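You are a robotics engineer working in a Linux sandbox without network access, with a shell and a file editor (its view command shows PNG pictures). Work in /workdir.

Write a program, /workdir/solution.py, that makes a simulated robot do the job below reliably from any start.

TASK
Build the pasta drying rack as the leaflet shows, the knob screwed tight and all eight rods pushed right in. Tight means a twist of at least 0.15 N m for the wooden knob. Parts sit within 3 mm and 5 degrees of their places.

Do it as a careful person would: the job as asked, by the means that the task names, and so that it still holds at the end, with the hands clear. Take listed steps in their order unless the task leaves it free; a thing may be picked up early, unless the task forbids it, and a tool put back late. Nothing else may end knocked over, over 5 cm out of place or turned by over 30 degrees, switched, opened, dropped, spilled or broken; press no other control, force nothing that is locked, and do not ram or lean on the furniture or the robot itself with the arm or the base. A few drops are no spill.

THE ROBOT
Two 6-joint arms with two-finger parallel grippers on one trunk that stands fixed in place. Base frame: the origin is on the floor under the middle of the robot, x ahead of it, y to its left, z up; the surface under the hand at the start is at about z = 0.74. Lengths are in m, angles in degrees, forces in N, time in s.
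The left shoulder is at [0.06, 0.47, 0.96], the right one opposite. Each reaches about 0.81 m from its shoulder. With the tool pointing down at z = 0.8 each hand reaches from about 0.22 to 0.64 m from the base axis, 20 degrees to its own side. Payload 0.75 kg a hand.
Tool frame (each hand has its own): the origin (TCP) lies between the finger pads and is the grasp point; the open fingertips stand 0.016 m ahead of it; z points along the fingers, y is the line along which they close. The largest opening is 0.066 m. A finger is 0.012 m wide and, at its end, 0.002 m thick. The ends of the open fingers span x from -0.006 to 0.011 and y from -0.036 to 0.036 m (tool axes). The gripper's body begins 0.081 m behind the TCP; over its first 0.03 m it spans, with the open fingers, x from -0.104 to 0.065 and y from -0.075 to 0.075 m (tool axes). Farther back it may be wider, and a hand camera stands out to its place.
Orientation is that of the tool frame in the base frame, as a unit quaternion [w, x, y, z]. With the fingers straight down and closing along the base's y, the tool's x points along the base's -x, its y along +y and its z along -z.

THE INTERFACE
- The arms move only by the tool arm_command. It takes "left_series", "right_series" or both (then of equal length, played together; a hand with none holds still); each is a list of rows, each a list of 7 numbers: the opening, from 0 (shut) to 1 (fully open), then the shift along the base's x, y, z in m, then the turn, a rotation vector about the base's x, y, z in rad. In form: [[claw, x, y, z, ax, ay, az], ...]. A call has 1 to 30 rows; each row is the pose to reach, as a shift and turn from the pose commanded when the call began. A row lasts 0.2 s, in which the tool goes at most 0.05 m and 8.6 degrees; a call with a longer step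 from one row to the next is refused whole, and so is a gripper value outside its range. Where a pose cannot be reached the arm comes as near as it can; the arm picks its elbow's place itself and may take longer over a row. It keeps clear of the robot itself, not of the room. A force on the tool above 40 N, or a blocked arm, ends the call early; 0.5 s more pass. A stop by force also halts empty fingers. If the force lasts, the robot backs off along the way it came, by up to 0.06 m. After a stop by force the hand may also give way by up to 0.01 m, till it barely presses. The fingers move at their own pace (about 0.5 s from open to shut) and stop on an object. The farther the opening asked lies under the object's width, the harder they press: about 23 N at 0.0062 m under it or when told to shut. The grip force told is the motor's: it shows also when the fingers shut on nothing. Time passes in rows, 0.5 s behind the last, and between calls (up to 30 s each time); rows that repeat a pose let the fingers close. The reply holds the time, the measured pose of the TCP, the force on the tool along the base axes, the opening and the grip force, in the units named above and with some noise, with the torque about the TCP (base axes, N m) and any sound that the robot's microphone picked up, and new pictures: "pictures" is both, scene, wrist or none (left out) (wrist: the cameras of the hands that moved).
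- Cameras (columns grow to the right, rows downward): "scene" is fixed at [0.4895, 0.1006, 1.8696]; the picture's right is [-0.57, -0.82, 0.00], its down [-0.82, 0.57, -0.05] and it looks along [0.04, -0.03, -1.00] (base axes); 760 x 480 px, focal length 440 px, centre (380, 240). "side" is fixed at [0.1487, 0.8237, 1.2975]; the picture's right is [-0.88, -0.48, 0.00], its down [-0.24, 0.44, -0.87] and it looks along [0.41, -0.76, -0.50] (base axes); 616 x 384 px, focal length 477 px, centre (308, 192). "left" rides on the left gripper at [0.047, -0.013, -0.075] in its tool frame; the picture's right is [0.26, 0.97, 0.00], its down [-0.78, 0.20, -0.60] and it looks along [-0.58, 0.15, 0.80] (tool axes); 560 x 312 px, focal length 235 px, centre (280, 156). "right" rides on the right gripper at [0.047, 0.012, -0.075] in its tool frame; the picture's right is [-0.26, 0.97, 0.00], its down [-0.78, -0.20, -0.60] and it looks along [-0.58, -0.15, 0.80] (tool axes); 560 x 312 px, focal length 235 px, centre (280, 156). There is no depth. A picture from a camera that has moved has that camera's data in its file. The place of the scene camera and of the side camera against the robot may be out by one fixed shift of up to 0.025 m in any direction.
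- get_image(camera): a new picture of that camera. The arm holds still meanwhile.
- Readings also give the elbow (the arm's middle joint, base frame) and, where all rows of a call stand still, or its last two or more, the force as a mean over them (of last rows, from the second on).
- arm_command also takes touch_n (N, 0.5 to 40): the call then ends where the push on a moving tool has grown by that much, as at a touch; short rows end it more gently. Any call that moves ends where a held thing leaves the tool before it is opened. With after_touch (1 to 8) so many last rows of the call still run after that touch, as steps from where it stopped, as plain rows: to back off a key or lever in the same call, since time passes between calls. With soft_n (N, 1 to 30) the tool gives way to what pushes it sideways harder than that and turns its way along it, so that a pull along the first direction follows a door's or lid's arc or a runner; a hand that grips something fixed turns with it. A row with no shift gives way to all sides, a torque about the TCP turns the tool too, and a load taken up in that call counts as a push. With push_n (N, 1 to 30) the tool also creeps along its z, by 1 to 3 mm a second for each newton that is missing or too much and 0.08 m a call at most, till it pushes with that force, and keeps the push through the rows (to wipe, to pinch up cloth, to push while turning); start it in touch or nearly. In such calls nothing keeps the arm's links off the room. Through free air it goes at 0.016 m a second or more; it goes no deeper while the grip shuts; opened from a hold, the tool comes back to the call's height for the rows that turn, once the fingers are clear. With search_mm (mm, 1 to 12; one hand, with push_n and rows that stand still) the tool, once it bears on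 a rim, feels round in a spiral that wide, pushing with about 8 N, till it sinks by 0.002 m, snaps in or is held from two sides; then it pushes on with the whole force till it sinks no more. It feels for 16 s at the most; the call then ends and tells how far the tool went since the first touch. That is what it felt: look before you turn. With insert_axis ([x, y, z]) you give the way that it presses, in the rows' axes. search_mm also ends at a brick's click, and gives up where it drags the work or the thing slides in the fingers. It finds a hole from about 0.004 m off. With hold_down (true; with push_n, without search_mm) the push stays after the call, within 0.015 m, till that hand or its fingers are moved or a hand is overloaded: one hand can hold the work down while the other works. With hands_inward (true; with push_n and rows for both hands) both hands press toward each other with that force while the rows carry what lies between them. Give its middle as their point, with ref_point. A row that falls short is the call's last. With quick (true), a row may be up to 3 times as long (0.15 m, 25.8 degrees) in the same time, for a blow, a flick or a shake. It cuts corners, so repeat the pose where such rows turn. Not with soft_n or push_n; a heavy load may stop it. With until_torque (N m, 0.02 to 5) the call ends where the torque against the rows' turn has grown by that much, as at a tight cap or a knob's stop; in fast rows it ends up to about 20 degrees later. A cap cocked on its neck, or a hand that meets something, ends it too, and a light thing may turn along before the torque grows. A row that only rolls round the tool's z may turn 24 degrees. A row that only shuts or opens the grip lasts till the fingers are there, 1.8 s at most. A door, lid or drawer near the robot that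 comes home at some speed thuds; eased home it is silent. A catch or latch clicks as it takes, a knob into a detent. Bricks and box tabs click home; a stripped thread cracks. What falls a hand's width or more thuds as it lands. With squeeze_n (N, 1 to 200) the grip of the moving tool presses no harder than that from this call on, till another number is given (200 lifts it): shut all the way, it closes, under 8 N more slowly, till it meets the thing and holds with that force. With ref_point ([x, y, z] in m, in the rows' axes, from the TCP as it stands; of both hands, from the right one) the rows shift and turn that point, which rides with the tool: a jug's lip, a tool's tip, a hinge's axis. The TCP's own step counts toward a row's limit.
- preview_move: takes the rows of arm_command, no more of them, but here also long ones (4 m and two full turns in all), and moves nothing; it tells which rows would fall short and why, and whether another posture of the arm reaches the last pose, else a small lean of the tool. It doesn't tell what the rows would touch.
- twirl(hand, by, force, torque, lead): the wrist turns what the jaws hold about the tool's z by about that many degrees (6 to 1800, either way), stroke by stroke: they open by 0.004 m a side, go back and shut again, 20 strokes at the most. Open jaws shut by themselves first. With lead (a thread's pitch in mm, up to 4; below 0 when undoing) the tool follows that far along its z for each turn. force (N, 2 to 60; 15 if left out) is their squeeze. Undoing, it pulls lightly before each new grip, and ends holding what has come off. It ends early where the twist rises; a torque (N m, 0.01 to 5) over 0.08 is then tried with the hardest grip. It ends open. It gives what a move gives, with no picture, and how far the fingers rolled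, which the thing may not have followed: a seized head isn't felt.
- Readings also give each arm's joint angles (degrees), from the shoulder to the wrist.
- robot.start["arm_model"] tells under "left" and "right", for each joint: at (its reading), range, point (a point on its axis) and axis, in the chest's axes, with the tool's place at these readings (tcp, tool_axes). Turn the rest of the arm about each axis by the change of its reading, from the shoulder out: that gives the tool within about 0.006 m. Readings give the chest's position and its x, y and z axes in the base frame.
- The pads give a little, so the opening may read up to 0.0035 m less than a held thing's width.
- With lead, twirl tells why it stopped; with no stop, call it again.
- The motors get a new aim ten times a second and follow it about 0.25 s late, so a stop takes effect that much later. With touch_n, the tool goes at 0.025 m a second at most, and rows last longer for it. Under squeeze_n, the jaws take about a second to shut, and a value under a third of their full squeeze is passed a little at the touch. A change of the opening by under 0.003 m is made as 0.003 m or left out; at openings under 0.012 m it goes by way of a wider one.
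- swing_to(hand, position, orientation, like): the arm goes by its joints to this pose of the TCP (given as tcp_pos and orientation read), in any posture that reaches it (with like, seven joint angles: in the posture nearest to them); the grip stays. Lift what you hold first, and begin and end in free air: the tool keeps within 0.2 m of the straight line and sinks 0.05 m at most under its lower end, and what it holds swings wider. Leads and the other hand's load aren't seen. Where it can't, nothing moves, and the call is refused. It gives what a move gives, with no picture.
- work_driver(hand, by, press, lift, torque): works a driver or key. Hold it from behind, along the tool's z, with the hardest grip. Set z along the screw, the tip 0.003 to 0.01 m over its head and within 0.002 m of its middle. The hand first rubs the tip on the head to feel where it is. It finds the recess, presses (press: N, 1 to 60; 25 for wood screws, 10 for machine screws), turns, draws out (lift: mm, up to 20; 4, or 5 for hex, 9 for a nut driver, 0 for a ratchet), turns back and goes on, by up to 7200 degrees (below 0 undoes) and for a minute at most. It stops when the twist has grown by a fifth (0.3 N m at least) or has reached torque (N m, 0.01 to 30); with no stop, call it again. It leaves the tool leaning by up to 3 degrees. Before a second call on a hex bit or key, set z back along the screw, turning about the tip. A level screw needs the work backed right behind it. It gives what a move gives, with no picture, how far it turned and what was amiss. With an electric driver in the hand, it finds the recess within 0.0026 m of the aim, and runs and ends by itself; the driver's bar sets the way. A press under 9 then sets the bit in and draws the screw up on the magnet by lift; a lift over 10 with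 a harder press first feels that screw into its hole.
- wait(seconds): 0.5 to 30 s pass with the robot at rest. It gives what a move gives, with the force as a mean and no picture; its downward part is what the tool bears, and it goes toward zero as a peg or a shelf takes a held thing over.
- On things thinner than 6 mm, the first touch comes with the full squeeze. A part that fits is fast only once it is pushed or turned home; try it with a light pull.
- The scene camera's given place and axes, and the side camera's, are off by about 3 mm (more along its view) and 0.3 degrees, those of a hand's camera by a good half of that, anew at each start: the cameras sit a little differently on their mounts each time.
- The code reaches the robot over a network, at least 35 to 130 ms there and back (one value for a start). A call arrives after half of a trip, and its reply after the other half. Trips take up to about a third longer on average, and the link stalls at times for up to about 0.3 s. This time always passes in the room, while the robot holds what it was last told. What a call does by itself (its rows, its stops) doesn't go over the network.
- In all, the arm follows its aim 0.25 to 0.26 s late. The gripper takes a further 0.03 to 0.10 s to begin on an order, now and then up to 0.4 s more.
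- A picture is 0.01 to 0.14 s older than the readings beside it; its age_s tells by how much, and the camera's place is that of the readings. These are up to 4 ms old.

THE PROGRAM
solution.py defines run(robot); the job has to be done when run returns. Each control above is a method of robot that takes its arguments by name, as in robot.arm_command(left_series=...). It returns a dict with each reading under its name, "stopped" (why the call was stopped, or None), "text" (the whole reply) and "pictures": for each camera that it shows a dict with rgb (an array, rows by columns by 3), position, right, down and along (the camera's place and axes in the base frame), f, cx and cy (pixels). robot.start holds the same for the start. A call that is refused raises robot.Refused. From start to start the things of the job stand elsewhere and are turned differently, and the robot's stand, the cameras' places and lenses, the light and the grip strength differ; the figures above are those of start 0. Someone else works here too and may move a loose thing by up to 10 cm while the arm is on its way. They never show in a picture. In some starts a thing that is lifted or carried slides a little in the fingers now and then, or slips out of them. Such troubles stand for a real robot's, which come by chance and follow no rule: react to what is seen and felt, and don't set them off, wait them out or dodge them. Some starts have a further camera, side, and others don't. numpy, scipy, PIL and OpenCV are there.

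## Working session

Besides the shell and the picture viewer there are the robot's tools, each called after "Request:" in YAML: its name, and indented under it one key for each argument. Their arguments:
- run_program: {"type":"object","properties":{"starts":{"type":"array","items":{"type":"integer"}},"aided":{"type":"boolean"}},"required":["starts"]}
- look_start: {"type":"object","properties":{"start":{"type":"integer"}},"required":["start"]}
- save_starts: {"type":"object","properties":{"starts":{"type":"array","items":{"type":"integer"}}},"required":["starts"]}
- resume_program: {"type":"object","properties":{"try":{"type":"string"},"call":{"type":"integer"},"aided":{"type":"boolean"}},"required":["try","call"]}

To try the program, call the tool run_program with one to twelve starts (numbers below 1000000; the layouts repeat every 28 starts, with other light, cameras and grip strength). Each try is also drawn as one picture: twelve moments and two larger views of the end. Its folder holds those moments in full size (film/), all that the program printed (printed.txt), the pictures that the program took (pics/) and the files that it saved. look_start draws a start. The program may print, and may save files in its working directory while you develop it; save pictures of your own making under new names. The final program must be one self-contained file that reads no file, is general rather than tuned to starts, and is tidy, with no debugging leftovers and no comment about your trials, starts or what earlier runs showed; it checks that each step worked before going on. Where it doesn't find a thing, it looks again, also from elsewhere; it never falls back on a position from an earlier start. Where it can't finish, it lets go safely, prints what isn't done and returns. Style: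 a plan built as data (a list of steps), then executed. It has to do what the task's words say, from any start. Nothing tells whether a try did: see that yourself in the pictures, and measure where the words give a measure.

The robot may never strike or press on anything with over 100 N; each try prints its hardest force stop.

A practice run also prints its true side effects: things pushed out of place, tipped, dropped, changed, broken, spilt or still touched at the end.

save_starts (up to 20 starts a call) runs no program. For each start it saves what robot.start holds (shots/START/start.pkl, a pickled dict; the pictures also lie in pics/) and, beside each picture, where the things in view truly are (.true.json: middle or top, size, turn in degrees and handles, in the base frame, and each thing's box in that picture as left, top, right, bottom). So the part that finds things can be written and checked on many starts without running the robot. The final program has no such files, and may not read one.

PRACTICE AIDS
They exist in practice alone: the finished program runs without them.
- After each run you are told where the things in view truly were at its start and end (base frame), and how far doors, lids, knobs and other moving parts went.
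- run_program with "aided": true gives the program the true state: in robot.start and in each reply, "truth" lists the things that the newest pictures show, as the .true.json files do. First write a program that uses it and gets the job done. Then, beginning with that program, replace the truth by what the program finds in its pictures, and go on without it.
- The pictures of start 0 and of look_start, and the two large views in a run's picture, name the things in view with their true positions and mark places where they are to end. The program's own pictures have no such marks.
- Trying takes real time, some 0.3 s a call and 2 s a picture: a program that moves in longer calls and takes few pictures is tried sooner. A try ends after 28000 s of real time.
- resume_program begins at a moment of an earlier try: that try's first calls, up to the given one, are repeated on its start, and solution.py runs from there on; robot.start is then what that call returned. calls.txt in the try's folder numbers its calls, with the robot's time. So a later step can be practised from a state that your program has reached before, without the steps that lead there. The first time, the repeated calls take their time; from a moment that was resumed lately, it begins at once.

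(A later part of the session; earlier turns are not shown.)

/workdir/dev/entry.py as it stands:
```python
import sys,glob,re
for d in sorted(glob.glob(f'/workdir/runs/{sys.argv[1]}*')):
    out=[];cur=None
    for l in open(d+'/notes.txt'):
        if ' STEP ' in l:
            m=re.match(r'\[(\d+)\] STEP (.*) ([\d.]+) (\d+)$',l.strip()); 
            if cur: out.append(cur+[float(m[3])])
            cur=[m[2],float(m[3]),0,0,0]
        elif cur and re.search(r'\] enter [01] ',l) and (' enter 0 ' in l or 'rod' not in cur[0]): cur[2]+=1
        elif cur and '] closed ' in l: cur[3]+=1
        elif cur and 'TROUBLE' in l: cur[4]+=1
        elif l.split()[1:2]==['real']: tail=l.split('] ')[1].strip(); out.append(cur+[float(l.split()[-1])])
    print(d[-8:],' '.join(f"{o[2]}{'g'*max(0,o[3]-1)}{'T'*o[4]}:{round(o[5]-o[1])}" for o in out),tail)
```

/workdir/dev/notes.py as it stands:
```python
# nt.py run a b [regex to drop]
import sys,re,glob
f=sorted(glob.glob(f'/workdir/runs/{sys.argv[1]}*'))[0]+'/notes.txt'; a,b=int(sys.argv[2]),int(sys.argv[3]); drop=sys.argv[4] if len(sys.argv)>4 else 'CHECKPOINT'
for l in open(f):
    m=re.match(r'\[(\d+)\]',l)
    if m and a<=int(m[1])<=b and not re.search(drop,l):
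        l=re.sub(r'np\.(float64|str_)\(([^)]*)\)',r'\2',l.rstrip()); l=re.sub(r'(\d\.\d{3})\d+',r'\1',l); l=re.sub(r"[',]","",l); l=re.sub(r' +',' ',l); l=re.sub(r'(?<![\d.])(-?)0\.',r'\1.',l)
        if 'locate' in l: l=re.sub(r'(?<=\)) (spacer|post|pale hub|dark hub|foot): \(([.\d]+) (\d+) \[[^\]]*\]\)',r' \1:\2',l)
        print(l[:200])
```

Request:
run_program:
  starts: [168,170,171,172,174,181,183,185,187,189,193,195]
  aided: true

```text
start 168: the program ran to its end; ended at 2403 s after 1283 calls; force stops 0; side effects: none; picture: runs/033_start168/film.png
truly, at the start (base frame, m): marble foot middle [0.481, 0.09, 0.752], turned 59.0 degrees; square post middle [0.816, 0.268, 0.886], turned -117.0 degrees; pale hub middle [0.668, 0.109, 0.753], turned -173.0 degrees; green spacer middle [0.557, -0.363, 0.751], turned 119.0 degrees; dark hub middle [0.697, 0.429, 0.753], turned -40.0 degrees; rod middle [0.529, 0.435, 0.76], turned -93.0 degrees; rod middle [0.527, 0.395, 0.76], turned -93.0 degrees; rod middle [0.525, 0.355, 0.76], turned -93.0 degrees; rod middle [0.523, 0.315, 0.76], turned -93.0 degrees; rod middle [0.559, -0.163, 0.76], turned -113.0 degrees; rod middle [0.544, -0.2, 0.76], turned -113.0 degrees; rod middle [0.528, -0.237, 0.76], turned -113.0 degrees; rod middle [0.513, -0.274, 0.76], turned -113.0 degrees; wooden knob middle [0.765, -0.37, 0.755], turned -179.0 degrees; rod rest middle [0.536, -0.218, 0.749], turned -113.0 degrees; rod rest middle [0.526, 0.375, 0.749], turned -93.0 degrees
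truly, at the end (base frame, m): marble foot middle [0.323, 0.075, 0.752], turned 58.0 degrees; square post middle [0.323, 0.075, 0.88], turned 148.0 degrees; pale hub middle [0.323, 0.075, 0.942], turned 148.0 degrees; green spacer middle [0.323, 0.075, 0.966], turned 58.0 degrees; dark hub middle [0.323, 0.075, 0.99], turned -77.0 degrees; rod middle [0.419, 0.096, 0.986], turned 103.0 degrees; rod middle [0.299, 0.171, 0.986], turned -167.0 degrees; rod middle [0.241, 0.129, 0.938], turned -130.0 degrees; rod middle [0.377, 0.158, 0.938], turned 147.0 degrees; rod middle [0.271, -0.008, 0.938], turned 56.0 degrees; rod middle [0.408, 0.025, 0.939], turned 57.0 degrees; rod middle [0.349, -0.02, 0.986], turned 13.0 degrees; rod middle [0.228, 0.052, 0.987], turned 106.0 degrees; wooden knob middle [0.323, 0.075, 1.018], turned -151.0 degrees; rod rest middle [0.526, 0.371, 0.749], turned -93.0 degrees
The rack is built.

start 170: the program ran to its end; ended at 2236 s after 1179 calls; force stops 0; side effects: none; picture: runs/033_start170/film.png
truly, at the start (base frame, m): marble foot middle [0.376, 0.097, 0.752], turned 90.0 degrees; square post middle [0.789, 0.274, 0.886], turned -80.0 degrees; pale hub middle [0.541, 0.068, 0.753], turned 116.0 degrees; green spacer middle [0.643, -0.374, 0.751], turned 167.0 degrees; dark hub middle [0.522, 0.425, 0.753], turned -30.0 degrees; rod middle [0.442, 0.331, 0.76], turned -94.0 degrees; rod middle [0.44, 0.291, 0.76], turned -94.0 degrees; rod middle [0.437, 0.251, 0.76], turned -94.0 degrees; rod middle [0.434, 0.211, 0.76], turned -94.0 degrees; rod middle [0.479, -0.184, 0.76], turned -103.0 degrees; rod middle [0.47, -0.223, 0.76], turned -103.0 degrees; rod middle [0.461, -0.262, 0.76],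 turned -103.0 degrees; rod middle [0.452, -0.301, 0.76], turned -103.0 degrees; wooden knob middle [0.771, -0.317, 0.755], turned -101.0 degrees; rod rest middle [0.466, -0.242, 0.749], turned -103.0 degrees; rod rest middle [0.438, 0.271, 0.749], turned -94.0 degrees
truly, at the end (base frame, m): marble foot middle [0.376, 0.097, 0.752], turned 90.0 degrees; square post middle [0.377, 0.097, 0.88], turned -180.0 degrees; pale hub middle [0.376, 0.097, 0.942], turned 89.0 degrees; green spacer middle [0.376, 0.097, 0.966], turned 179.0 degrees; dark hub middle [0.376, 0.097, 0.99], turned -46.0 degrees; rod middle [0.449, 0.163, 0.986], turned 133.0 degrees; rod middle [0.308, 0.167, 0.986], turned -136.0 degrees; rod middle [0.278, 0.101, 0.938], turned -99.0 degrees; rod middle [0.377, 0.195, 0.938], turned -1.0 degrees; rod middle [0.374, -0.002, 0.938], turned -9.0 degrees; rod middle [0.475, 0.094, 0.938], turned -85.0 degrees; rod middle [0.445, 0.026, 0.986], turned 43.0 degrees; rod middle [0.306, 0.028, 0.987], turned 133.0 degrees; wooden knob middle [0.377, 0.097, 1.018], turned -77.0 degrees; rod rest middle [0.438, 0.269, 0.749], turned -94.0 degrees
The rack is built.

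start 171: the program ran to its end; ended at 1963 s after 1043 calls; force stops 0; side effects: none; picture: runs/033_start171/film.png
truly, at the start (base frame, m): marble foot middle [0.565, 0.003, 0.752], turned 44.0 degrees; square post middle [0.641, 0.238, 0.886], turned -85.0 degrees; pale hub middle [0.498, -0.156, 0.753], turned -96.0 degrees; green spacer middle [0.405, -0.161, 0.751], turned -121.0 degrees; dark hub middle [0.463, 0.453, 0.753], turned -73.0 degrees; rod middle [0.393, 0.306, 0.76], turned -92.0 degrees; rod middle [0.391, 0.266, 0.76], turned -92.0 degrees; rod middle [0.39, 0.226, 0.76], turned -92.0 degrees; rod middle [0.389, 0.186, 0.76], turned -92.0 degrees; rod middle [0.526, -0.274, 0.76], turned -80.0 degrees; rod middle [0.533, -0.314, 0.76], turned -80.0 degrees; rod middle [0.541, -0.353, 0.76], turned -80.0 degrees; rod middle [0.548, -0.392, 0.76], turned -80.0 degrees; wooden knob middle [0.701, -0.498, 0.755], turned 122.0 degrees; rod rest middle [0.537, -0.333, 0.749], turned -80.0 degrees; rod rest middle [0.391, 0.246, 0.749], turned -92.0 degrees
truly, at the end (base frame, m): marble foot middle [0.336, -0.078, 0.752], turned 45.0 degrees; square post middle [0.336, -0.078, 0.88], turned -135.0 degrees; pale hub middle [0.337, -0.078, 0.942], turned -136.0 degrees; green spacer middle [0.336, -0.078, 0.966], turned 45.0 degrees; dark hub middle [0.337, -0.078, 0.99], turned 90.0 degrees; rod middle [0.238, -0.079, 0.986], turned -90.0 degrees; rod middle [0.336, 0.021, 0.986], turned -179.0 degrees; rod middle [0.408, -0.01, 0.939], turned -46.0 degrees; rod middle [0.267, -0.008, 0.938], turned 44.0 degrees; rod middle [0.405, -0.148, 0.938], turned 44.0 degrees; rod middle [0.268, -0.148, 0.938], turned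 -45.0 degrees; rod middle [0.336, -0.176, 0.986], turned 0.0 degrees; rod middle [0.435, -0.078, 0.987], turned 89.0 degrees; wooden knob middle [0.336, -0.078, 1.018], turned -169.0 degrees
The rack is built.

start 172: the program ran to its end; ended at 1648 s after 871 calls; force stops 0; side effects: none; picture: runs/033_start172/film.png
truly, at the start (base frame, m): marble foot middle [0.531, -0.014, 0.752], turned 7.0 degrees; square post middle [0.638, 0.296, 0.886], turned -91.0 degrees; pale hub middle [0.608, -0.231, 0.753], turned 36.0 degrees; green spacer middle [0.545, -0.327, 0.751], turned -60.0 degrees; dark hub middle [0.671, 0.164, 0.753], turned -64.0 degrees; rod middle [0.463, 0.279, 0.76], turned -92.0 degrees; rod middle [0.462, 0.239, 0.76], turned -92.0 degrees; rod middle [0.46, 0.199, 0.76], turned -92.0 degrees; rod middle [0.458, 0.16, 0.76], turned -92.0 degrees; rod middle [0.411, -0.182, 0.76], turned -85.0 degrees; rod middle [0.415, -0.222, 0.76], turned -85.0 degrees; rod middle [0.418, -0.262, 0.76], turned -85.0 degrees; rod middle [0.421, -0.302, 0.76], turned -85.0 degrees; wooden knob middle [0.515, -0.528, 0.755], turned -64.0 degrees; rod rest middle [0.416, -0.242, 0.749], turned -85.0 degrees; rod rest middle [0.461, 0.219, 0.749], turned -92.0 degrees
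truly, at the end (base frame, m): marble foot middle [0.323, -0.076, 0.752], turned -7.0 degrees; square post middle [0.323, -0.076, 0.88], turned 173.0 degrees; pale hub middle [0.323, -0.076, 0.942], turned 83.0 degrees; green spacer middle [0.322, -0.076, 0.966], turned 173.0 degrees; dark hub middle [0.323, -0.076, 0.99], turned -52.0 degrees; rod middle [0.402, -0.017, 0.986], turned 128.0 degrees; rod middle [0.262, 0.002, 0.986], turned -142.0 degrees; rod middle [0.225, -0.062, 0.938], turned -99.0 degrees; rod middle [0.334, 0.022, 0.938], turned -180.0 degrees; rod middle [0.308, -0.173, 0.938], turned 172.0 degrees; rod middle [0.421, -0.087, 0.938], turned 83.0 degrees; rod middle [0.384, -0.152, 0.986], turned 38.0 degrees; rod middle [0.245, -0.135, 0.987], turned -53.0 degrees; wooden knob middle [0.323, -0.076, 1.018], turned 70.0 degrees
The rack is built.

start 174: the program ran to its end; ended at 1535 s after 824 calls; force stops 0; side effects: none; picture: runs/033_start174/film.png
truly, at the start (base frame, m): marble foot middle [0.383, -0.108, 0.752], turned -178.0 degrees; square post middle [0.671, 0.243, 0.886], turned -117.0 degrees; pale hub middle [0.628, -0.408, 0.753], turned 89.0 degrees; green spacer middle [0.593, -0.167, 0.751], turned 148.0 degrees; dark hub middle [0.656, 0.352, 0.753], turned -95.0 degrees; rod middle [0.344, 0.192, 0.76], turned -76.0 degrees; rod middle [0.354, 0.153, 0.76], turned -76.0 degrees; rod middle [0.364, 0.114, 0.76], turned -76.0 degrees; rod middle [0.374, 0.076, 0.76], turned -76.0 degrees; rod middle [0.466, -0.255, 0.76], turned -97.0 degrees; rod middle [0.461, -0.295, 0.76], turned -97.0 degrees; rod middle [0.456, -0.335, 0.76], turned -97.0 degrees; rod middle [0.451, -0.374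, 0.76], turned -97.0 degrees; wooden knob middle [0.682, -0.478, 0.755], turned 134.0 degrees; rod rest middle [0.359, 0.134, 0.749], turned -76.0 degrees; rod rest middle [0.459, -0.315, 0.749], turned -97.0 degrees
truly, at the end (base frame, m): marble foot middle [0.383, -0.108, 0.752], turned -178.0 degrees; square post middle [0.383, -0.108, 0.88], turned -178.0 degrees; pale hub middle [0.383, -0.108, 0.942], turned 1.0 degrees; green spacer middle [0.383, -0.108, 0.966], turned 92.0 degrees; dark hub middle [0.383, -0.108, 0.99], turned -133.0 degrees; rod middle [0.482, -0.105, 0.939], turned 3.0 degrees; rod middle [0.313, -0.04, 0.987], turned 47.0 degrees; rod middle [0.451, -0.037, 0.986], turned 137.0 degrees; rod middle [0.384, -0.01, 0.938], turned -90.0 degrees; rod middle [0.385, -0.206, 0.938], turned -179.0 degrees; rod middle [0.285, -0.113, 0.938], turned -80.0 degrees; rod middle [0.317, -0.181, 0.986], turned -43.0 degrees; rod middle [0.455, -0.176, 0.988], turned 45.0 degrees; wooden knob middle [0.383, -0.108, 1.018], turned -124.0 degrees; rod rest middle [0.459, -0.315, 0.749], turned -97.0 degrees
The rack is built.

start 181: the program ran to its end; ended at 2046 s after 1099 calls; force stops 0; side effects: none; picture: runs/033_start181/film.png
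truly, at the start (base frame, m): marble foot middle [0.529, 0.174, 0.752], turned 12.0 degrees; square post middle [0.661, 0.485, 0.886], turned -119.0 degrees; pale hub middle [0.619, -0.017, 0.753], turned 86.0 degrees; green spacer middle [0.422, -0.217, 0.751], turned 12.0 degrees; dark hub middle [0.501, 0.578, 0.753], turned 45.0 degrees; rod middle [0.417, 0.443, 0.76], turned -73.0 degrees; rod middle [0.429, 0.405, 0.76], turned -73.0 degrees; rod middle [0.441, 0.367, 0.76], turned -73.0 degrees; rod middle [0.453, 0.329, 0.76], turned -73.0 degrees; rod middle [0.429, 0.009, 0.76], turned -63.0 degrees; rod middle [0.447, -0.027, 0.76], turned -63.0 degrees; rod middle [0.466, -0.063, 0.76], turned -63.0 degrees; rod middle [0.484, -0.098, 0.76], turned -63.0 degrees; wooden knob middle [0.737, -0.189, 0.755], turned -109.0 degrees; rod rest middle [0.435, 0.386, 0.749], turned -73.0 degrees; rod rest middle [0.457, -0.045, 0.749], turned -63.0 degrees
truly, at the end (base frame, m): marble foot middle [0.326, 0.113, 0.752], turned 17.0 degrees; square post middle [0.326, 0.113, 0.88], turned -73.0 degrees; pale hub middle [0.326, 0.112, 0.942], turned 107.0 degrees; green spacer middle [0.326, 0.113, 0.966], turned 17.0 degrees; dark hub middle [0.326, 0.112, 0.99], turned 62.0 degrees; rod middle [0.413, 0.067, 0.986], turned 63.0 degrees; rod middle [0.238, 0.157, 0.986], turned -118.0 degrees; rod middle [0.373, 0.199, 0.986], turned 152.0 degrees; rod middle [0.42, 0.141, 0.938], turned -73.0 degrees; rod middle [0.298, 0.207, 0.938], turned 108.0 degrees; rod middle [0.357, 0.019, 0.939], turned 18.0 degrees; rod middle [0.232, 0.084, 0.94], turned -73.0 degrees; rod middle [0.28, 0.026, 0.986], turned -28.0 degrees; wooden knob middle [0.326, 0.113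, 1.018], turned -108.0 degrees; rod rest middle [0.436, 0.385, 0.749], turned -73.0 degrees
The rack is built.

start 183: the program ran to its end; ended at 1628 s after 875 calls; force stops 0; side effects: none; picture: runs/033_start183/film.png
truly, at the start (base frame, m): marble foot middle [0.613, -0.103, 0.752], turned 25.0 degrees; square post middle [0.693, 0.265, 0.886], turned -88.0 degrees; pale hub middle [0.48, -0.481, 0.753], turned 90.0 degrees; green spacer middle [0.404, -0.055, 0.751], turned -132.0 degrees; dark hub middle [0.561, 0.084, 0.753], turned 70.0 degrees; rod middle [0.396, 0.355, 0.76], turned -98.0 degrees; rod middle [0.391, 0.315, 0.76], turned -98.0 degrees; rod middle [0.385, 0.276, 0.76], turned -98.0 degrees; rod middle [0.379, 0.236, 0.76], turned -98.0 degrees; rod middle [0.427, -0.26, 0.76], turned -98.0 degrees; rod middle [0.422, -0.299, 0.76], turned -98.0 degrees; rod middle [0.416, -0.339, 0.76], turned -98.0 degrees; rod middle [0.411, -0.379, 0.76], turned -98.0 degrees; wooden knob middle [0.566, -0.472, 0.755], turned 167.0 degrees; rod rest middle [0.419, -0.319, 0.749], turned -98.0 degrees; rod rest middle [0.388, 0.295, 0.749], turned -98.0 degrees
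truly, at the end (base frame, m): marble foot middle [0.326, -0.074, 0.752], turned 37.0 degrees; square post middle [0.326, -0.074, 0.88], turned -143.0 degrees; pale hub middle [0.326, -0.075, 0.942], turned 127.0 degrees; green spacer middle [0.326, -0.074, 0.966], turned -143.0 degrees; dark hub middle [0.326, -0.074, 0.99], turned -8.0 degrees; rod middle [0.229, -0.062, 0.987], turned -98.0 degrees; rod middle [0.341, 0.023, 0.986], turned 173.0 degrees; rod middle [0.405, -0.015, 0.938], turned 128.0 degrees; rod middle [0.267, 0.005, 0.938], turned 125.0 degrees; rod middle [0.388, -0.151, 0.939], turned -142.0 degrees; rod middle [0.247, -0.133, 0.938], turned 127.0 degrees; rod middle [0.313, -0.172, 0.986], turned -8.0 degrees; rod middle [0.424, -0.088, 0.987], turned 81.0 degrees; wooden knob middle [0.326, -0.074, 1.018], turned 48.0 degrees; rod rest middle [0.42, -0.315, 0.749], turned -98.0 degrees; rod rest middle [0.387, 0.291, 0.749], turned -99.0 degrees
The rack is built.

start 185: the program ran to its end; ended at 1831 s after 942 calls; force stops 0; side effects: none; picture: runs/033_start185/film.png
truly, at the start (base frame, m): marble foot middle [0.533, 0.077, 0.752], turned 148.0 degrees; square post middle [0.77, 0.233, 0.886], turned -63.0 degrees; pale hub middle [0.479, -0.084, 0.753], turned 88.0 degrees; green spacer middle [0.755, -0.407, 0.751], turned -179.0 degrees; dark hub middle [0.756, 0.415, 0.753], turned -125.0 degrees; rod middle [0.504, 0.405, 0.76], turned -89.0 degrees; rod middle [0.504, 0.365, 0.76], turned -89.0 degrees; rod middle [0.504, 0.325, 0.76], turned -89.0 degrees; rod middle [0.505, 0.285, 0.76], turned -89.0 degrees; rod middle [0.507, -0.219, 0.76], turned -126.0 degrees; rod middle [0.483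, -0.251, 0.76], turned -126.0 degrees; rod middle [0.46, -0.283, 0.76], turned -126.0 degrees; rod middle [0.436, -0.315, 0.76], turned -126.0 degrees; wooden knob middle [0.689, -0.371, 0.755], turned -85.0 degrees; rod rest middle [0.504, 0.345, 0.749], turned -89.0 degrees; rod rest middle [0.471, -0.267, 0.749], turned -126.0 degrees
truly, at the end (base frame, m): marble foot middle [0.369, 0.181, 0.752], turned 108.0 degrees; square post middle [0.369, 0.181, 0.88], turned -72.0 degrees; pale hub middle [0.369, 0.18, 0.942], turned -162.0 degrees; green spacer middle [0.369, 0.18, 0.966], turned -162.0 degrees; dark hub middle [0.369, 0.181, 0.99], turned 153.0 degrees; rod middle [0.281, 0.223, 0.986], turned -117.0 degrees; rod middle [0.413, 0.269, 0.986], turned 155.0 degrees; rod middle [0.462, 0.211, 0.939], turned 108.0 degrees; rod middle [0.338, 0.274, 0.938], turned -163.0 degrees; rod middle [0.399, 0.087, 0.938], turned -73.0 degrees; rod middle [0.276, 0.148, 0.938], turned -64.0 degrees; rod middle [0.324, 0.092, 0.986], turned -19.0 degrees; rod middle [0.456, 0.135, 0.986], turned -125.0 degrees; wooden knob middle [0.369, 0.181, 1.018], turned -168.0 degrees; rod rest middle [0.504, 0.343, 0.749], turned -89.0 degrees
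The rack is built.

start 187: the program ran to its end; ended at 1814 s after 949 calls; force stops 0; side effects: none; picture: runs/033_start187/film.png
truly, at the start (base frame, m): marble foot middle [0.444, -0.04, 0.752], turned 20.0 degrees; square post middle [0.695, 0.266, 0.886], turned -56.0 degrees; pale hub middle [0.545, -0.466, 0.753], turned 135.0 degrees; green spacer middle [0.58, -0.104, 0.751], turned 108.0 degrees; dark hub middle [0.486, 0.482, 0.753], turned -96.0 degrees; rod middle [0.376, 0.358, 0.76], turned -95.0 degrees; rod middle [0.373, 0.318, 0.76], turned -95.0 degrees; rod middle [0.37, 0.278, 0.76], turned -95.0 degrees; rod middle [0.367, 0.238, 0.76], turned -95.0 degrees; rod middle [0.429, -0.234, 0.76], turned -103.0 degrees; rod middle [0.42, -0.273, 0.76], turned -103.0 degrees; rod middle [0.411, -0.312, 0.76], turned -103.0 degrees; rod middle [0.402, -0.351, 0.76], turned -103.0 degrees; wooden knob middle [0.65, -0.469, 0.755], turned 132.0 degrees; rod rest middle [0.416, -0.293, 0.749], turned -103.0 degrees; rod rest middle [0.372, 0.298, 0.749], turned -95.0 degrees
truly, at the end (base frame, m): marble foot middle [0.325, -0.081, 0.752], turned 21.0 degrees; square post middle [0.325, -0.081, 0.88], turned -69.0 degrees; pale hub middle [0.325, -0.082, 0.942], turned 111.0 degrees; green spacer middle [0.325, -0.081, 0.966], turned 111.0 degrees; dark hub middle [0.325, -0.082, 0.99], turned -24.0 degrees; rod middle [0.235, -0.042, 0.986], turned -115.0 degrees; rod middle [0.366, 0.008, 0.986], turned -24.0 degrees; rod middle [0.417, -0.047, 0.938], turned 104.0 degrees; rod middle [0.29, 0.01, 0.938], turned 21.0 degrees; rod middle [0.36, -0.174, 0.939], turned -159.0 degrees; rod middle [0.233, -0.116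, 0.939], turned 109.0 degrees; rod middle [0.284, -0.172, 0.986], turned 153.0 degrees; rod middle [0.415, -0.121, 0.986], turned -114.0 degrees; wooden knob middle [0.325, -0.081, 1.018], turned -128.0 degrees; rod rest middle [0.371, 0.298, 0.749], turned -95.0 degrees; rod rest middle [0.413, -0.302, 0.749], turned -103.0 degrees
The rack is built.

start 189: the program ran to its end; ended at 1909 s after 1049 calls; force stops 0; side effects: none; picture: runs/033_start189/film.png
truly, at the start (base frame, m): marble foot middle [0.454, 0.031, 0.752], turned 100.0 degrees; square post middle [0.661, 0.225, 0.886], turned -106.0 degrees; pale hub middle [0.608, 0.029, 0.753], turned -100.0 degrees; green spacer middle [0.551, -0.506, 0.751], turned -32.0 degrees; dark hub middle [0.686, 0.336, 0.753], turned -12.0 degrees; rod middle [0.412, 0.3, 0.76], turned -86.0 degrees; rod middle [0.415, 0.26, 0.76], turned -86.0 degrees; rod middle [0.418, 0.22, 0.76], turned -86.0 degrees; rod middle [0.421, 0.181, 0.76], turned -86.0 degrees; rod middle [0.545, -0.185, 0.76], turned -79.0 degrees; rod middle [0.553, -0.224, 0.76], turned -79.0 degrees; rod middle [0.561, -0.264, 0.76], turned -79.0 degrees; rod middle [0.569, -0.303, 0.76], turned -79.0 degrees; wooden knob middle [0.622, -0.526, 0.755], turned 140.0 degrees; rod rest middle [0.417, 0.24, 0.749], turned -86.0 degrees; rod rest middle [0.557, -0.244, 0.749], turned -79.0 degrees
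truly, at the end (base frame, m): marble foot middle [0.316, -0.078, 0.752], turned 87.0 degrees; square post middle [0.316, -0.078, 0.88], turned 177.0 degrees; pale hub middle [0.316, -0.078, 0.942], turned 177.0 degrees; green spacer middle [0.316, -0.078, 0.966], turned -94.0 degrees; dark hub middle [0.316, -0.078, 0.99], turned -48.0 degrees; rod middle [0.391, -0.014, 0.986], turned -49.0 degrees; rod middle [0.25, -0.006, 0.986], turned 41.0 degrees; rod middle [0.218, -0.073, 0.938], turned 86.0 degrees; rod middle [0.322, 0.02, 0.939], turned 176.0 degrees; rod middle [0.309, -0.177, 0.938], turned -4.0 degrees; rod middle [0.414, -0.084, 0.938], turned 86.0 degrees; rod middle [0.382, -0.151, 0.986], turned 42.0 degrees; rod middle [0.242, -0.143, 0.987], turned -48.0 degrees; wooden knob middle [0.316, -0.078, 1.018], turned -129.0 degrees
The rack is built.

start 193: the program ran to its end; ended at 1545 s after 842 calls; force stops 0; side effects: none; picture: runs/033_start193/film.png
truly, at the start (base frame, m): marble foot middle [0.468, -0.093, 0.752], turned 90.0 degrees; square post middle [0.523, 0.127, 0.886], turned -100.0 degrees; pale hub middle [0.696, -0.38, 0.753], turned 151.0 degrees; green spacer middle [0.651, -0.152, 0.751], turned -2.0 degrees; dark hub middle [0.657, 0.267, 0.753], turned -88.0 degrees; rod middle [0.493, 0.353, 0.76], turned -110.0 degrees; rod middle [0.479, 0.315, 0.76], turned -110.0 degrees; rod middle [0.465, 0.278, 0.76], turned -110.0 degrees; rod middle [0.451, 0.24, 0.76], turned -110.0 degrees; rod middle [0.429, -0.244, 0.76], turned -107.0 degrees; rod middle [0.418, -0.283, 0.76], turned -107.0 degrees; rod middle [0.406, -0.321, 0.76], turned -107.0 degrees; rod middle [0.395, -0.359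, 0.76], turned -107.0 degrees; wooden knob middle [0.51, -0.454, 0.755], turned -35.0 degrees; rod rest middle [0.412, -0.302, 0.749], turned -107.0 degrees; post holder middle [0.523, 0.127, 0.755], turned -100.0 degrees
truly, at the end (base frame, m): marble foot middle [0.294, -0.065, 0.752], turned 90.0 degrees; square post middle [0.294, -0.065, 0.88], turned 180.0 degrees; pale hub middle [0.294, -0.065, 0.942], turned 180.0 degrees; green spacer middle [0.294, -0.065, 0.966], turned 90.0 degrees; dark hub middle [0.294, -0.065, 0.99], turned -135.0 degrees; rod middle [0.365, 0.003, 0.986], turned 135.0 degrees; rod middle [0.224, 0.004, 0.986], turned -135.0 degrees; rod middle [0.196, -0.065, 0.938], turned -92.0 degrees; rod middle [0.297, 0.033, 0.938], turned 179.0 degrees; rod middle [0.295, -0.164, 0.938], turned 179.0 degrees; rod middle [0.393, -0.065, 0.938], turned -91.0 degrees; rod middle [0.364, -0.135, 0.986], turned -135.0 degrees; rod middle [0.225, -0.134, 0.986], turned 135.0 degrees; wooden knob middle [0.294, -0.065, 1.018], turned 34.0 degrees; rod rest middle [0.409, -0.309, 0.749], turned -105.0 degrees; rod rest middle [0.471, 0.296, 0.749], turned -111.0 degrees
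The rack is built.

start 195: the program ran to its end; ended at 1782 s after 947 calls; force stops 0; side effects: none; picture: runs/033_start195/film.png
truly, at the start (base frame, m): marble foot middle [0.511, -0.006, 0.752], turned -157.0 degrees; square post middle [0.694, 0.253, 0.886], turned -97.0 degrees; pale hub middle [0.524, -0.215, 0.753], turned -57.0 degrees; green spacer middle [0.64, -0.115, 0.751], turned -7.0 degrees; dark hub middle [0.458, 0.155, 0.753], turned 94.0 degrees; rod middle [0.437, 0.379, 0.76], turned -65.0 degrees; rod middle [0.454, 0.343, 0.76], turned -65.0 degrees; rod middle [0.471, 0.307, 0.76], turned -65.0 degrees; rod middle [0.488, 0.27, 0.76], turned -65.0 degrees; rod middle [0.336, -0.178, 0.76], turned -68.0 degrees; rod middle [0.351, -0.215, 0.76], turned -68.0 degrees; rod middle [0.366, -0.252, 0.76], turned -68.0 degrees; rod middle [0.381, -0.289, 0.76], turned -68.0 degrees; wooden knob middle [0.718, -0.424, 0.755], turned 68.0 degrees; rod rest middle [0.359, -0.234, 0.749], turned -68.0 degrees; rod rest middle [0.463, 0.325, 0.749], turned -65.0 degrees
truly, at the end (base frame, m): marble foot middle [0.329, 0.074, 0.752], turned -166.0 degrees; square post middle [0.329, 0.075, 0.88], turned -76.0 degrees; pale hub middle [0.329, 0.074, 0.942], turned 104.0 degrees; green spacer middle [0.329, 0.074, 0.966], turned 104.0 degrees; dark hub middle [0.329, 0.075, 0.99], turned 149.0 degrees; rod middle [0.245, 0.126, 0.986], turned -120.0 degrees; rod middle [0.379, 0.159, 0.986], turned -29.0 degrees; rod middle [0.424, 0.098, 0.938], turned -75.0 degrees; rod middle [0.306, 0.17, 0.938], turned 13.0 degrees; rod middle [0.351, -0.022, 0.938], turned 9.0 degrees; rod middle [0.233, 0.052, 0.938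], turned -76.0 degrees; rod middle [0.278, -0.01, 0.986], turned -29.0 degrees; rod middle [0.414, 0.025, 0.987], turned 59.0 degrees; wooden knob middle [0.329, 0.075, 1.018], turned 118.0 degrees; rod rest middle [0.463, 0.325, 0.749], turned -65.0 degrees; rod rest middle [0.358, -0.233, 0.749], turned -68.0 degrees
The rack is built.
```

```bash
cd /workdir; cp -r dev/src dev/src_033; python3 dev/entry.py 033; grep -H -E 'TROUBLE|STOP' runs/033*/notes.txt | grep -v torque | sed 's/runs.033_start//; s/.notes.txt//' | cut -c1-150
```

```text
start168 0:141 0TT:200 1:120 1:112 1:79 15TT:525 1:63 0:220 1:108 1:98 1:82 1:82 1:54 1:104 1:84 1:119 0:20 0:8 0:12 0:12 0:18 0:13 0T:83 0:45 real 3196 cpu 369 sim 2402.8
start170 0:139 0:0 1:88 1:79 8T:445 2:123 1:70 0:223 1:73 1:115 1:88 1ggTT:177 1:79 1:115 1:72 1:100 0:23 0:8 0:29 0:35 0:47 0:41 0:36 0:32 real 2910 cpu 298 sim 2236.3
start171 0:141 0T:190 1:64 1:63 1:60 7T:239 1:69 0:210 1:62 1:61 1:71 1:125 1:107 1:119 1:68 1:76 0:22 0:105 0:42 0:22 0:8 0:8 0:10 0:19 real 2618 cpu 306 sim 1963.2
start172 0:150 0:71 1:84 1:68 1:69 1:64 2:77 0:218 1:110 1:70 1:63 1:86 1:78 1:102 1:87 1:150 0:19 0:8 0:21 0:11 0:11 0:8 0:10 0:15 real 2199 cpu 220 sim 1647.9
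start174 0:141 0:0 1:111 1:66 1:52 1g:91 1:65 0:223 1:84 1:67 1:80 1:59 1:99 1:107 1:87 1:63 0:25 0:14 0:17 0:29 0:19 0:9 0:10 0:17 real 2046 cpu 230 sim 1535.4
start181 0:138 0:61 1:88 1:104 1:71 7TTT:309 1g:122 0:215 3:117 1:74 1:58 1gT:116 1:88 1:86 1:68 3:142 0:19 0:8 0:14 0:32 0:47 0:21 0:9 0:38 real 2805 cpu 326 sim 2045.9
start183 0:145 0:131 1:68 1:53 1:50 1T:102 1:63 0:213 1:58 1:63 1:82 1:71 1:121 1:68 1:92 1:54 0:17 0:14 0:38 0:34 0:38 0:22 0:15 0:16 real 2188 cpu 250 sim 1628.0
start185 0:141 0T:84 1:74 1g:127 1g:117 1:63 2g:162 0:215 1:65 1:83 1:80 1:72 1:85 1:90 1:70 1:74 0:19 0:74 0:10 0:10 0:41 0:20 0:26 0:30 real 2400 cpu 274 sim 1830.8
start187 0:138 0T:116 1:71 1:62 1:60 1:72 1:71 0:215 1:75 1:73 1:124 1:102 1:90 1:89 1:53 1:72 0:97 0:14 0T:69 0:89 0:10 0:6 0:8 0:37 real 2371 cpu 248 sim 1814.2
start189 0:147 0:64 1:105 1:58 1:70 3:102 2:110 0:223 1g:157 1:64 1:79 1:59 1:88 3:187 1:95 1:81 0:16 0:23 0:10 0:30 0:17 0:80 0:10 0:35 real 2553 cpu 266 sim 1908.9
start193 0:135 0:59 1:69 1:58 1:70 1:50 1:56 0:214 1:51 1:113 1:82 1:63 1:103 1:94 1:73 1:80 0:21 0:8 0:22 0:20 0:36 0:20 0:9 0:39 real 2135 cpu 229 sim 1545.1
start195 0:139 0:115 1:74 1:63 1:61 1gT:126 1:58 0:215 1:74 1:69 1:79 1:61 1:64 1gT:187 1:82 3:110 0:18 0:10 0:65 0:20 0:44 0:0 0:11 0:38 real 2348 cpu 239 sim 1781.6
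168:[63] TROUBLE the foot did not come along 
168:[94] TROUBLE the foot did not come along 
168:[400] TROUBLE the dark hub does not go in 
168:[524] TROUBLE the dark hub does not go in 
168:[1246] TROUBLE the rod 7 cannot be reached to push it home 
170:[281] TROUBLE the spacer does not go in 
170:[783] STOP arm_command stopped in row 5 (right hand): the held thing left the tool; the commanded pose is now the measured one
170:[784] TROUBLE the right arm was stopped in row 5 (right hand): the held thing left the tool; the commanded pose is now the measured one 
170:[812] TROUBLE the rod 7 has to be held in another way 
171:[82] TROUBLE the foot is not where it was 
171:[317] TROUBLE the dark hub does not go in 
181:[292] TROUBLE the dark hub does not go in 
181:[316] TROUBLE the dark hub and its place are not both to be seen 
181:[354] TROUBLE the dark hub and its place are not both to be seen 
181:[734] STOP arm_command stopped in row 6 (right hand): the held thing left the tool; the commanded pose is now the measured one
181:[735] TROUBLE the right arm was stopped in row 6 (right hand): the held thing left the tool; the commanded pose is now the measured one 
183:[230] TROUBLE the dark hub and its place are not both to be seen 
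185:[67] TROUBLE the foot did not come along 
187:[56] TROUBLE the foot did not come along 
187:[858] TROUBLE the rod 3 cannot be reached to push it home 
195:[225] TROUBLE the fingers did not close on the dark hub 
195:[651] STOP arm_command stopped in row 7 (right hand): the held thing left the tool; the commanded pose is now the measured one
195:[652] TROUBLE the right arm was stopped in row 7 (right hand): the held thing left the tool; the commanded pose is now the measured one 
```

View /workdir/runs/033_start168/film.png

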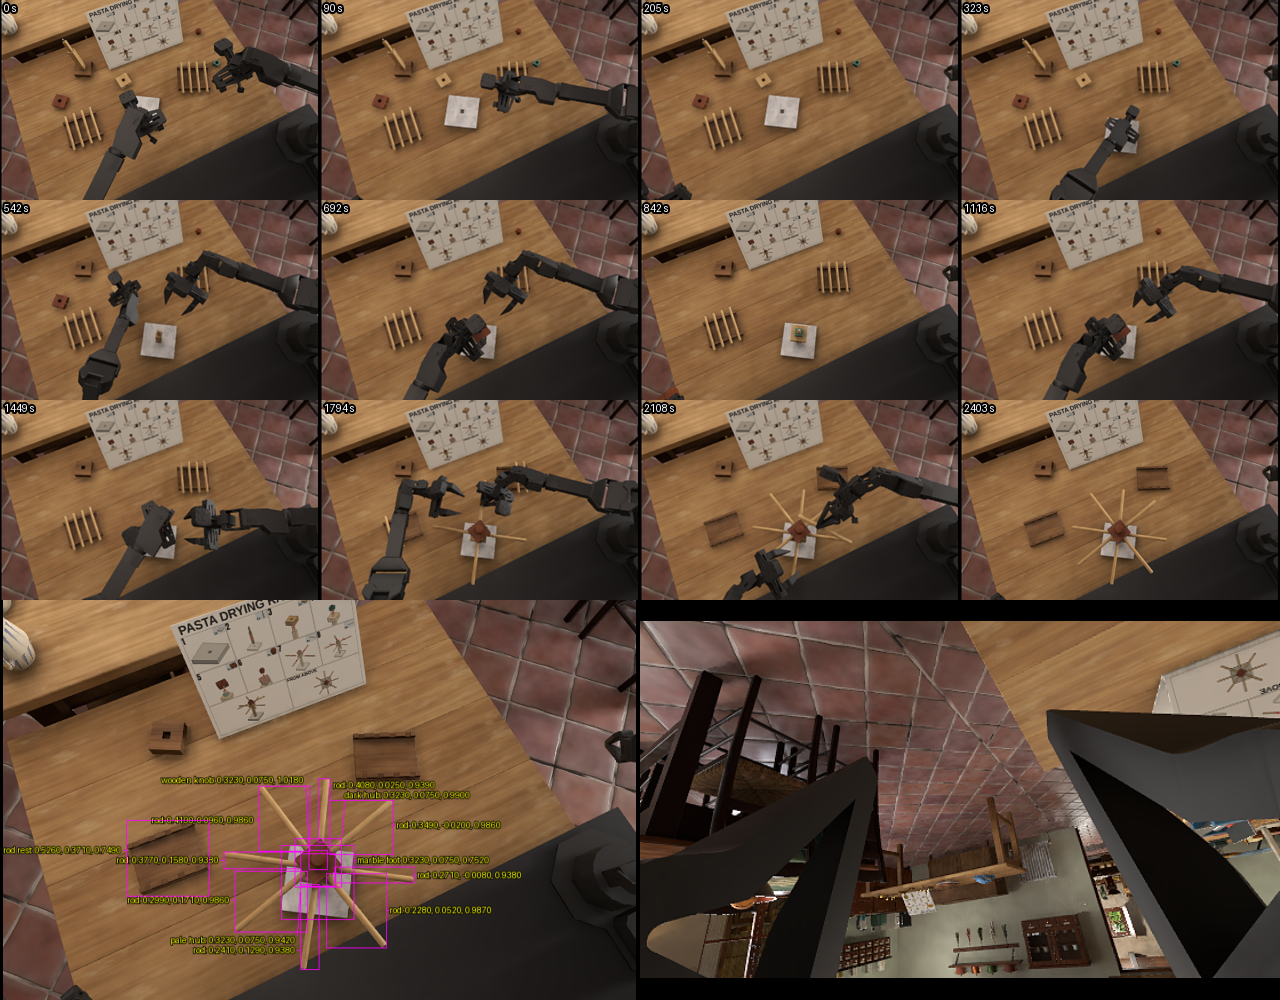

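```bash
cd /workdir; for s in 168 170 171 181 189; do echo "-- $s"; python3 dev/notes.py 033_start$s 0 600 | grep -E 'entered' | cut -c1-100 | head -24; done; echo; grep -h entered runs/033*/notes.txt | awk '{print $3, $4, $5, $6}' | sort -k4 -n | tr '\n' ';' | cut -c1-2500
```

```text
-- 168
[186] entered True -7.4 1.8 .6 ([.322 .077 .891] 147.0 1)
[245] entered True -8.8 .5 1.5 ([.322 .077 1.004] 150.0 0)
[290] entered True -11.8 1.6 .8 ([.324 .076 1.0] 59.0 1)
[329] entered False -10.1 1.0 .2 ([.322 .076 1.002] -76.0 0)
[349] entered False -7.5 .7 .1 ([.322 .077 1.005] -76.0 0)
[363] entered False -9.1 .6 .3 ([.322 .076 1.003] -76.0 0)
[383] entered False -9.2 .9 .0 ([.324 .076 1.003] -76.0 0)
[399] entered False -7.1 .9 .3 ([.323 .077 1.005] -77.0 0)
[427] entered False -7.2 1.9 .5 ([.321 .075 1.005] -76.0 0)
[441] entered False -10.1 1.3 .3 ([.321 .076 1.002] -76.0 1)
[473] entered False -9.0 1.9 .2 ([.321 .077 1.004] -76.0 1)
[511] entered False -7.3 1.0 .3 ([.322 .075 1.005] -76.0 0)
[523] entered False -8.2 1.7 .3 ([.322 .075 1.004] -76.0 0)
[546] entered False -10.1 2.7 .4 ([.321 .078 1.003] -76.0 1)
[558] entered False -9.4 1.0 .4 ([.322 .077 1.003] -76.0 0)
[570] entered False -9.2 .6 .2 ([.322 .076 1.003] -76.0 1)
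[586] entered False -8.6 1.4 .2 ([.321 .077 1.004] -75.0 0)
[596] entered True -11.4 .3 .5 ([.322 .076 1.001] -76.0 1)
-- 170
[76] entered True -8.1 .3 .3 ([.376 .097 .89] -179.0 0)
[117] entered True -9.3 .4 .7 ([.377 .097 1.003] 93.0 1)
[370] entered True -10.1 4.1 1.0 ([.377 .098 1.002] -180.0 1)
[423] entered False -10.8 1.4 .5 ([.377 .099 1.002] -44.0 0)
[445] entered True -12.9 .3 .8 ([.377 .098 1.0] -44.0 0)
[488] entered True -6.7 .8 1.0 ([.377 .099 1.025] -58.0 5)
-- 171
[147] entered True -8.3 .4 .3 ([.336 -.077 .89] -134.0 0)
[184] entered True -7.1 1.5 .8 ([.338 -.078 1.007] -135.0 1)
[220] entered True -9.2 1.5 1.0 ([.337 -.078 1.002] 45.0 1)
[256] entered False -9.4 1.3 .4 ([.335 -.075 1.002] 90.0 0)
[272] entered False -10.9 1.4 .7 ([.336 -.075 1.001] 89.0 0)
[284] entered False -9.1 .8 .2 ([.336 -.077 1.002] 89.0 0)
[302] entered False -7.8 1.0 .2 ([.337 -.076 1.003] 89.0 0)
[316] entered False -8.3 .6 .2 ([.336 -.076 1.003] 89.0 0)
[341] entered False -9.7 1.1 .5 ([.336 -.076 1.002] 89.0 0)
[363] entered True -10.8 .5 .8 ([.336 -.076 1.002] 89.0 0)
[406] entered True -4.9 1.3 .1 ([.335 -.076 1.027] -159.0 1)
-- 181
[107] entered True -9.4 .2 .1 ([.326 .113 .889] -73.0 0)
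[162] entered True -7.7 .2 .5 ([.324 .112 1.005] 107.0 1)
[204] entered True -7.0 .3 2.2 ([.325 .112 1.004] 17.0 3)
[239] entered False -9.8 .5 .3 ([.326 .113 1.003] -29.0 0)
[251] entered False -9.3 .4 .4 ([.325 .113 1.003] -29.0 1)
[265] entered False -9.5 .6 .4 ([.324 .114 1.003] -29.0 1)
[279] entered False -8.9 .3 .3 ([.325 .113 1.003] -29.0 1)
[291] entered False -10.3 1.6 .6 ([.326 .114 1.002] -29.0 1)
[346] entered False -9.3 .7 .3 ([.326 .112 1.003] 62.0 0)
[376] entered True -7.9 .4 .3 ([.326 .113 1.005] 62.0 0)
[440] entered True -7.8 2.9 3.1 ([.326 .113 1.024] -49.0 0)
-- 189
[124] entered True -6.6 .6 1.0 ([.317 -.077 .892] 176.0 1)
[159] entered True -10.1 .6 .8 ([.316 -.077 1.003] 176.0 0)
[201] entered True -10.7 .1 .6 ([.316 -.078 1.001] -94.0 1)
[239] entered False -7.3 .5 .3 ([.316 -.078 1.005] -48.0 0)
[251] entered False -6.4 .9 .1 ([.316 -.078 1.006] -48.0 0)
[265] entered True -11.2 .7 .8 ([.316 -.077 1.001] -47.0 0)
[330] entered True -7.5 1.8 .5 ([.318 -.078 1.024] -115.0 0)

False -9.2 0.9 0.0;False -6.4 0.9 0.1;False -7.5 0.7 0.1;True -4.9 1.3 0.1;True -8.0 0.3 0.1;True -9.4 0.2 0.1;False -10.1 1.0 0.2;False -7.8 1.0 0.2;False -8.3 0.6 0.2;False -8.6 1.4 0.2;False -9.0 1.9 0.2;False -9.1 0.8 0.2;False -9.2 0.6 0.2;False -10.1 1.3 0.3;False -7.1 0.9 0.3;False -7.3 0.5 0.3;False -7.3 1.0 0.3;False -8.2 1.7 0.3;False -8.9 0.3 0.3;False -9.1 0.6 0.3;False -9.3 0.7 0.3;False -9.8 0.5 0.3;True -10.5 0.5 0.3;True -11.1 0.4 0.3;True -7.6 1.4 0.3;True -7.9 0.4 0.3;True -8.1 0.3 0.3;True -8.3 0.4 0.3;False -10.1 2.7 0.4;False -9.3 0.4 0.4;False -9.4 1.0 0.4;False -9.4 1.3 0.4;False -9.5 0.6 0.4;True -11.2 0.2 0.4;True -11.4 0.2 0.4;True -9.5 0.9 0.4;True -9.8 0.6 0.4;False -10.8 1.4 0.5;False -7.2 1.9 0.5;False -9.7 1.1 0.5;True -11.1 0.7 0.5;True -11.4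 0.3 0.5;True -7.5 1.8 0.5;True -7.7 0.2 0.5;False -10.3 1.6 0.6;True -10.7 0.1 0.6;True -10.8 0.5 0.6;True -11.4 0.1 0.6;True -7.4 1.8 0.6;True -7.7 0.3 0.6;True -8.9 0.6 0.6;False -10.9 1.4 0.7;True -10.8 0.2 0.7;True -7.0 1.3 0.7;True -7.4 3.2 0.7;True -8.6 0.5 0.7;True -9.1 1.3 0.7;True -9.3 0.4 0.7;True -10.1 0.6 0.8;True -10.5 1.3 0.8;True -10.8 0.5 0.8;True -11.2 0.7 0.8;True -11.8 1.6 0.8;True -12.4 0.4 0.8;True -12.9 0.3 0.8;True -6.2 4.7 0.8;True -7.1 1.5 0.8;True -8.3 0.5 0.8;True -8.4 1.5 0.8;True -8.5 1.1 0.8;True -10.9 0.6 0.9;True -7.4 2.5 0.9;True -9.0 0.5 0.9;True -10.1 4.1 1.0;True -12.6 0.6 1.0;True -6.5 1.7 1.0;True -6.6 0.6 1.0;True -6.7 0.8 1.0;True -9.2 1.1 1.0;True -9.2 1.5 1.0;True -6.0 1.9 1.1;True -8.3 1.2 1.3;True -8.8 0.5 1.5;True -7.5 2.1 1.6;True -7.7 1.8 1.7;True -19.3 0.2 2.2;True -7.0 0.3 2.2;True -9.4 5.0 2.7;True -7.8 2.9 3.1;
```

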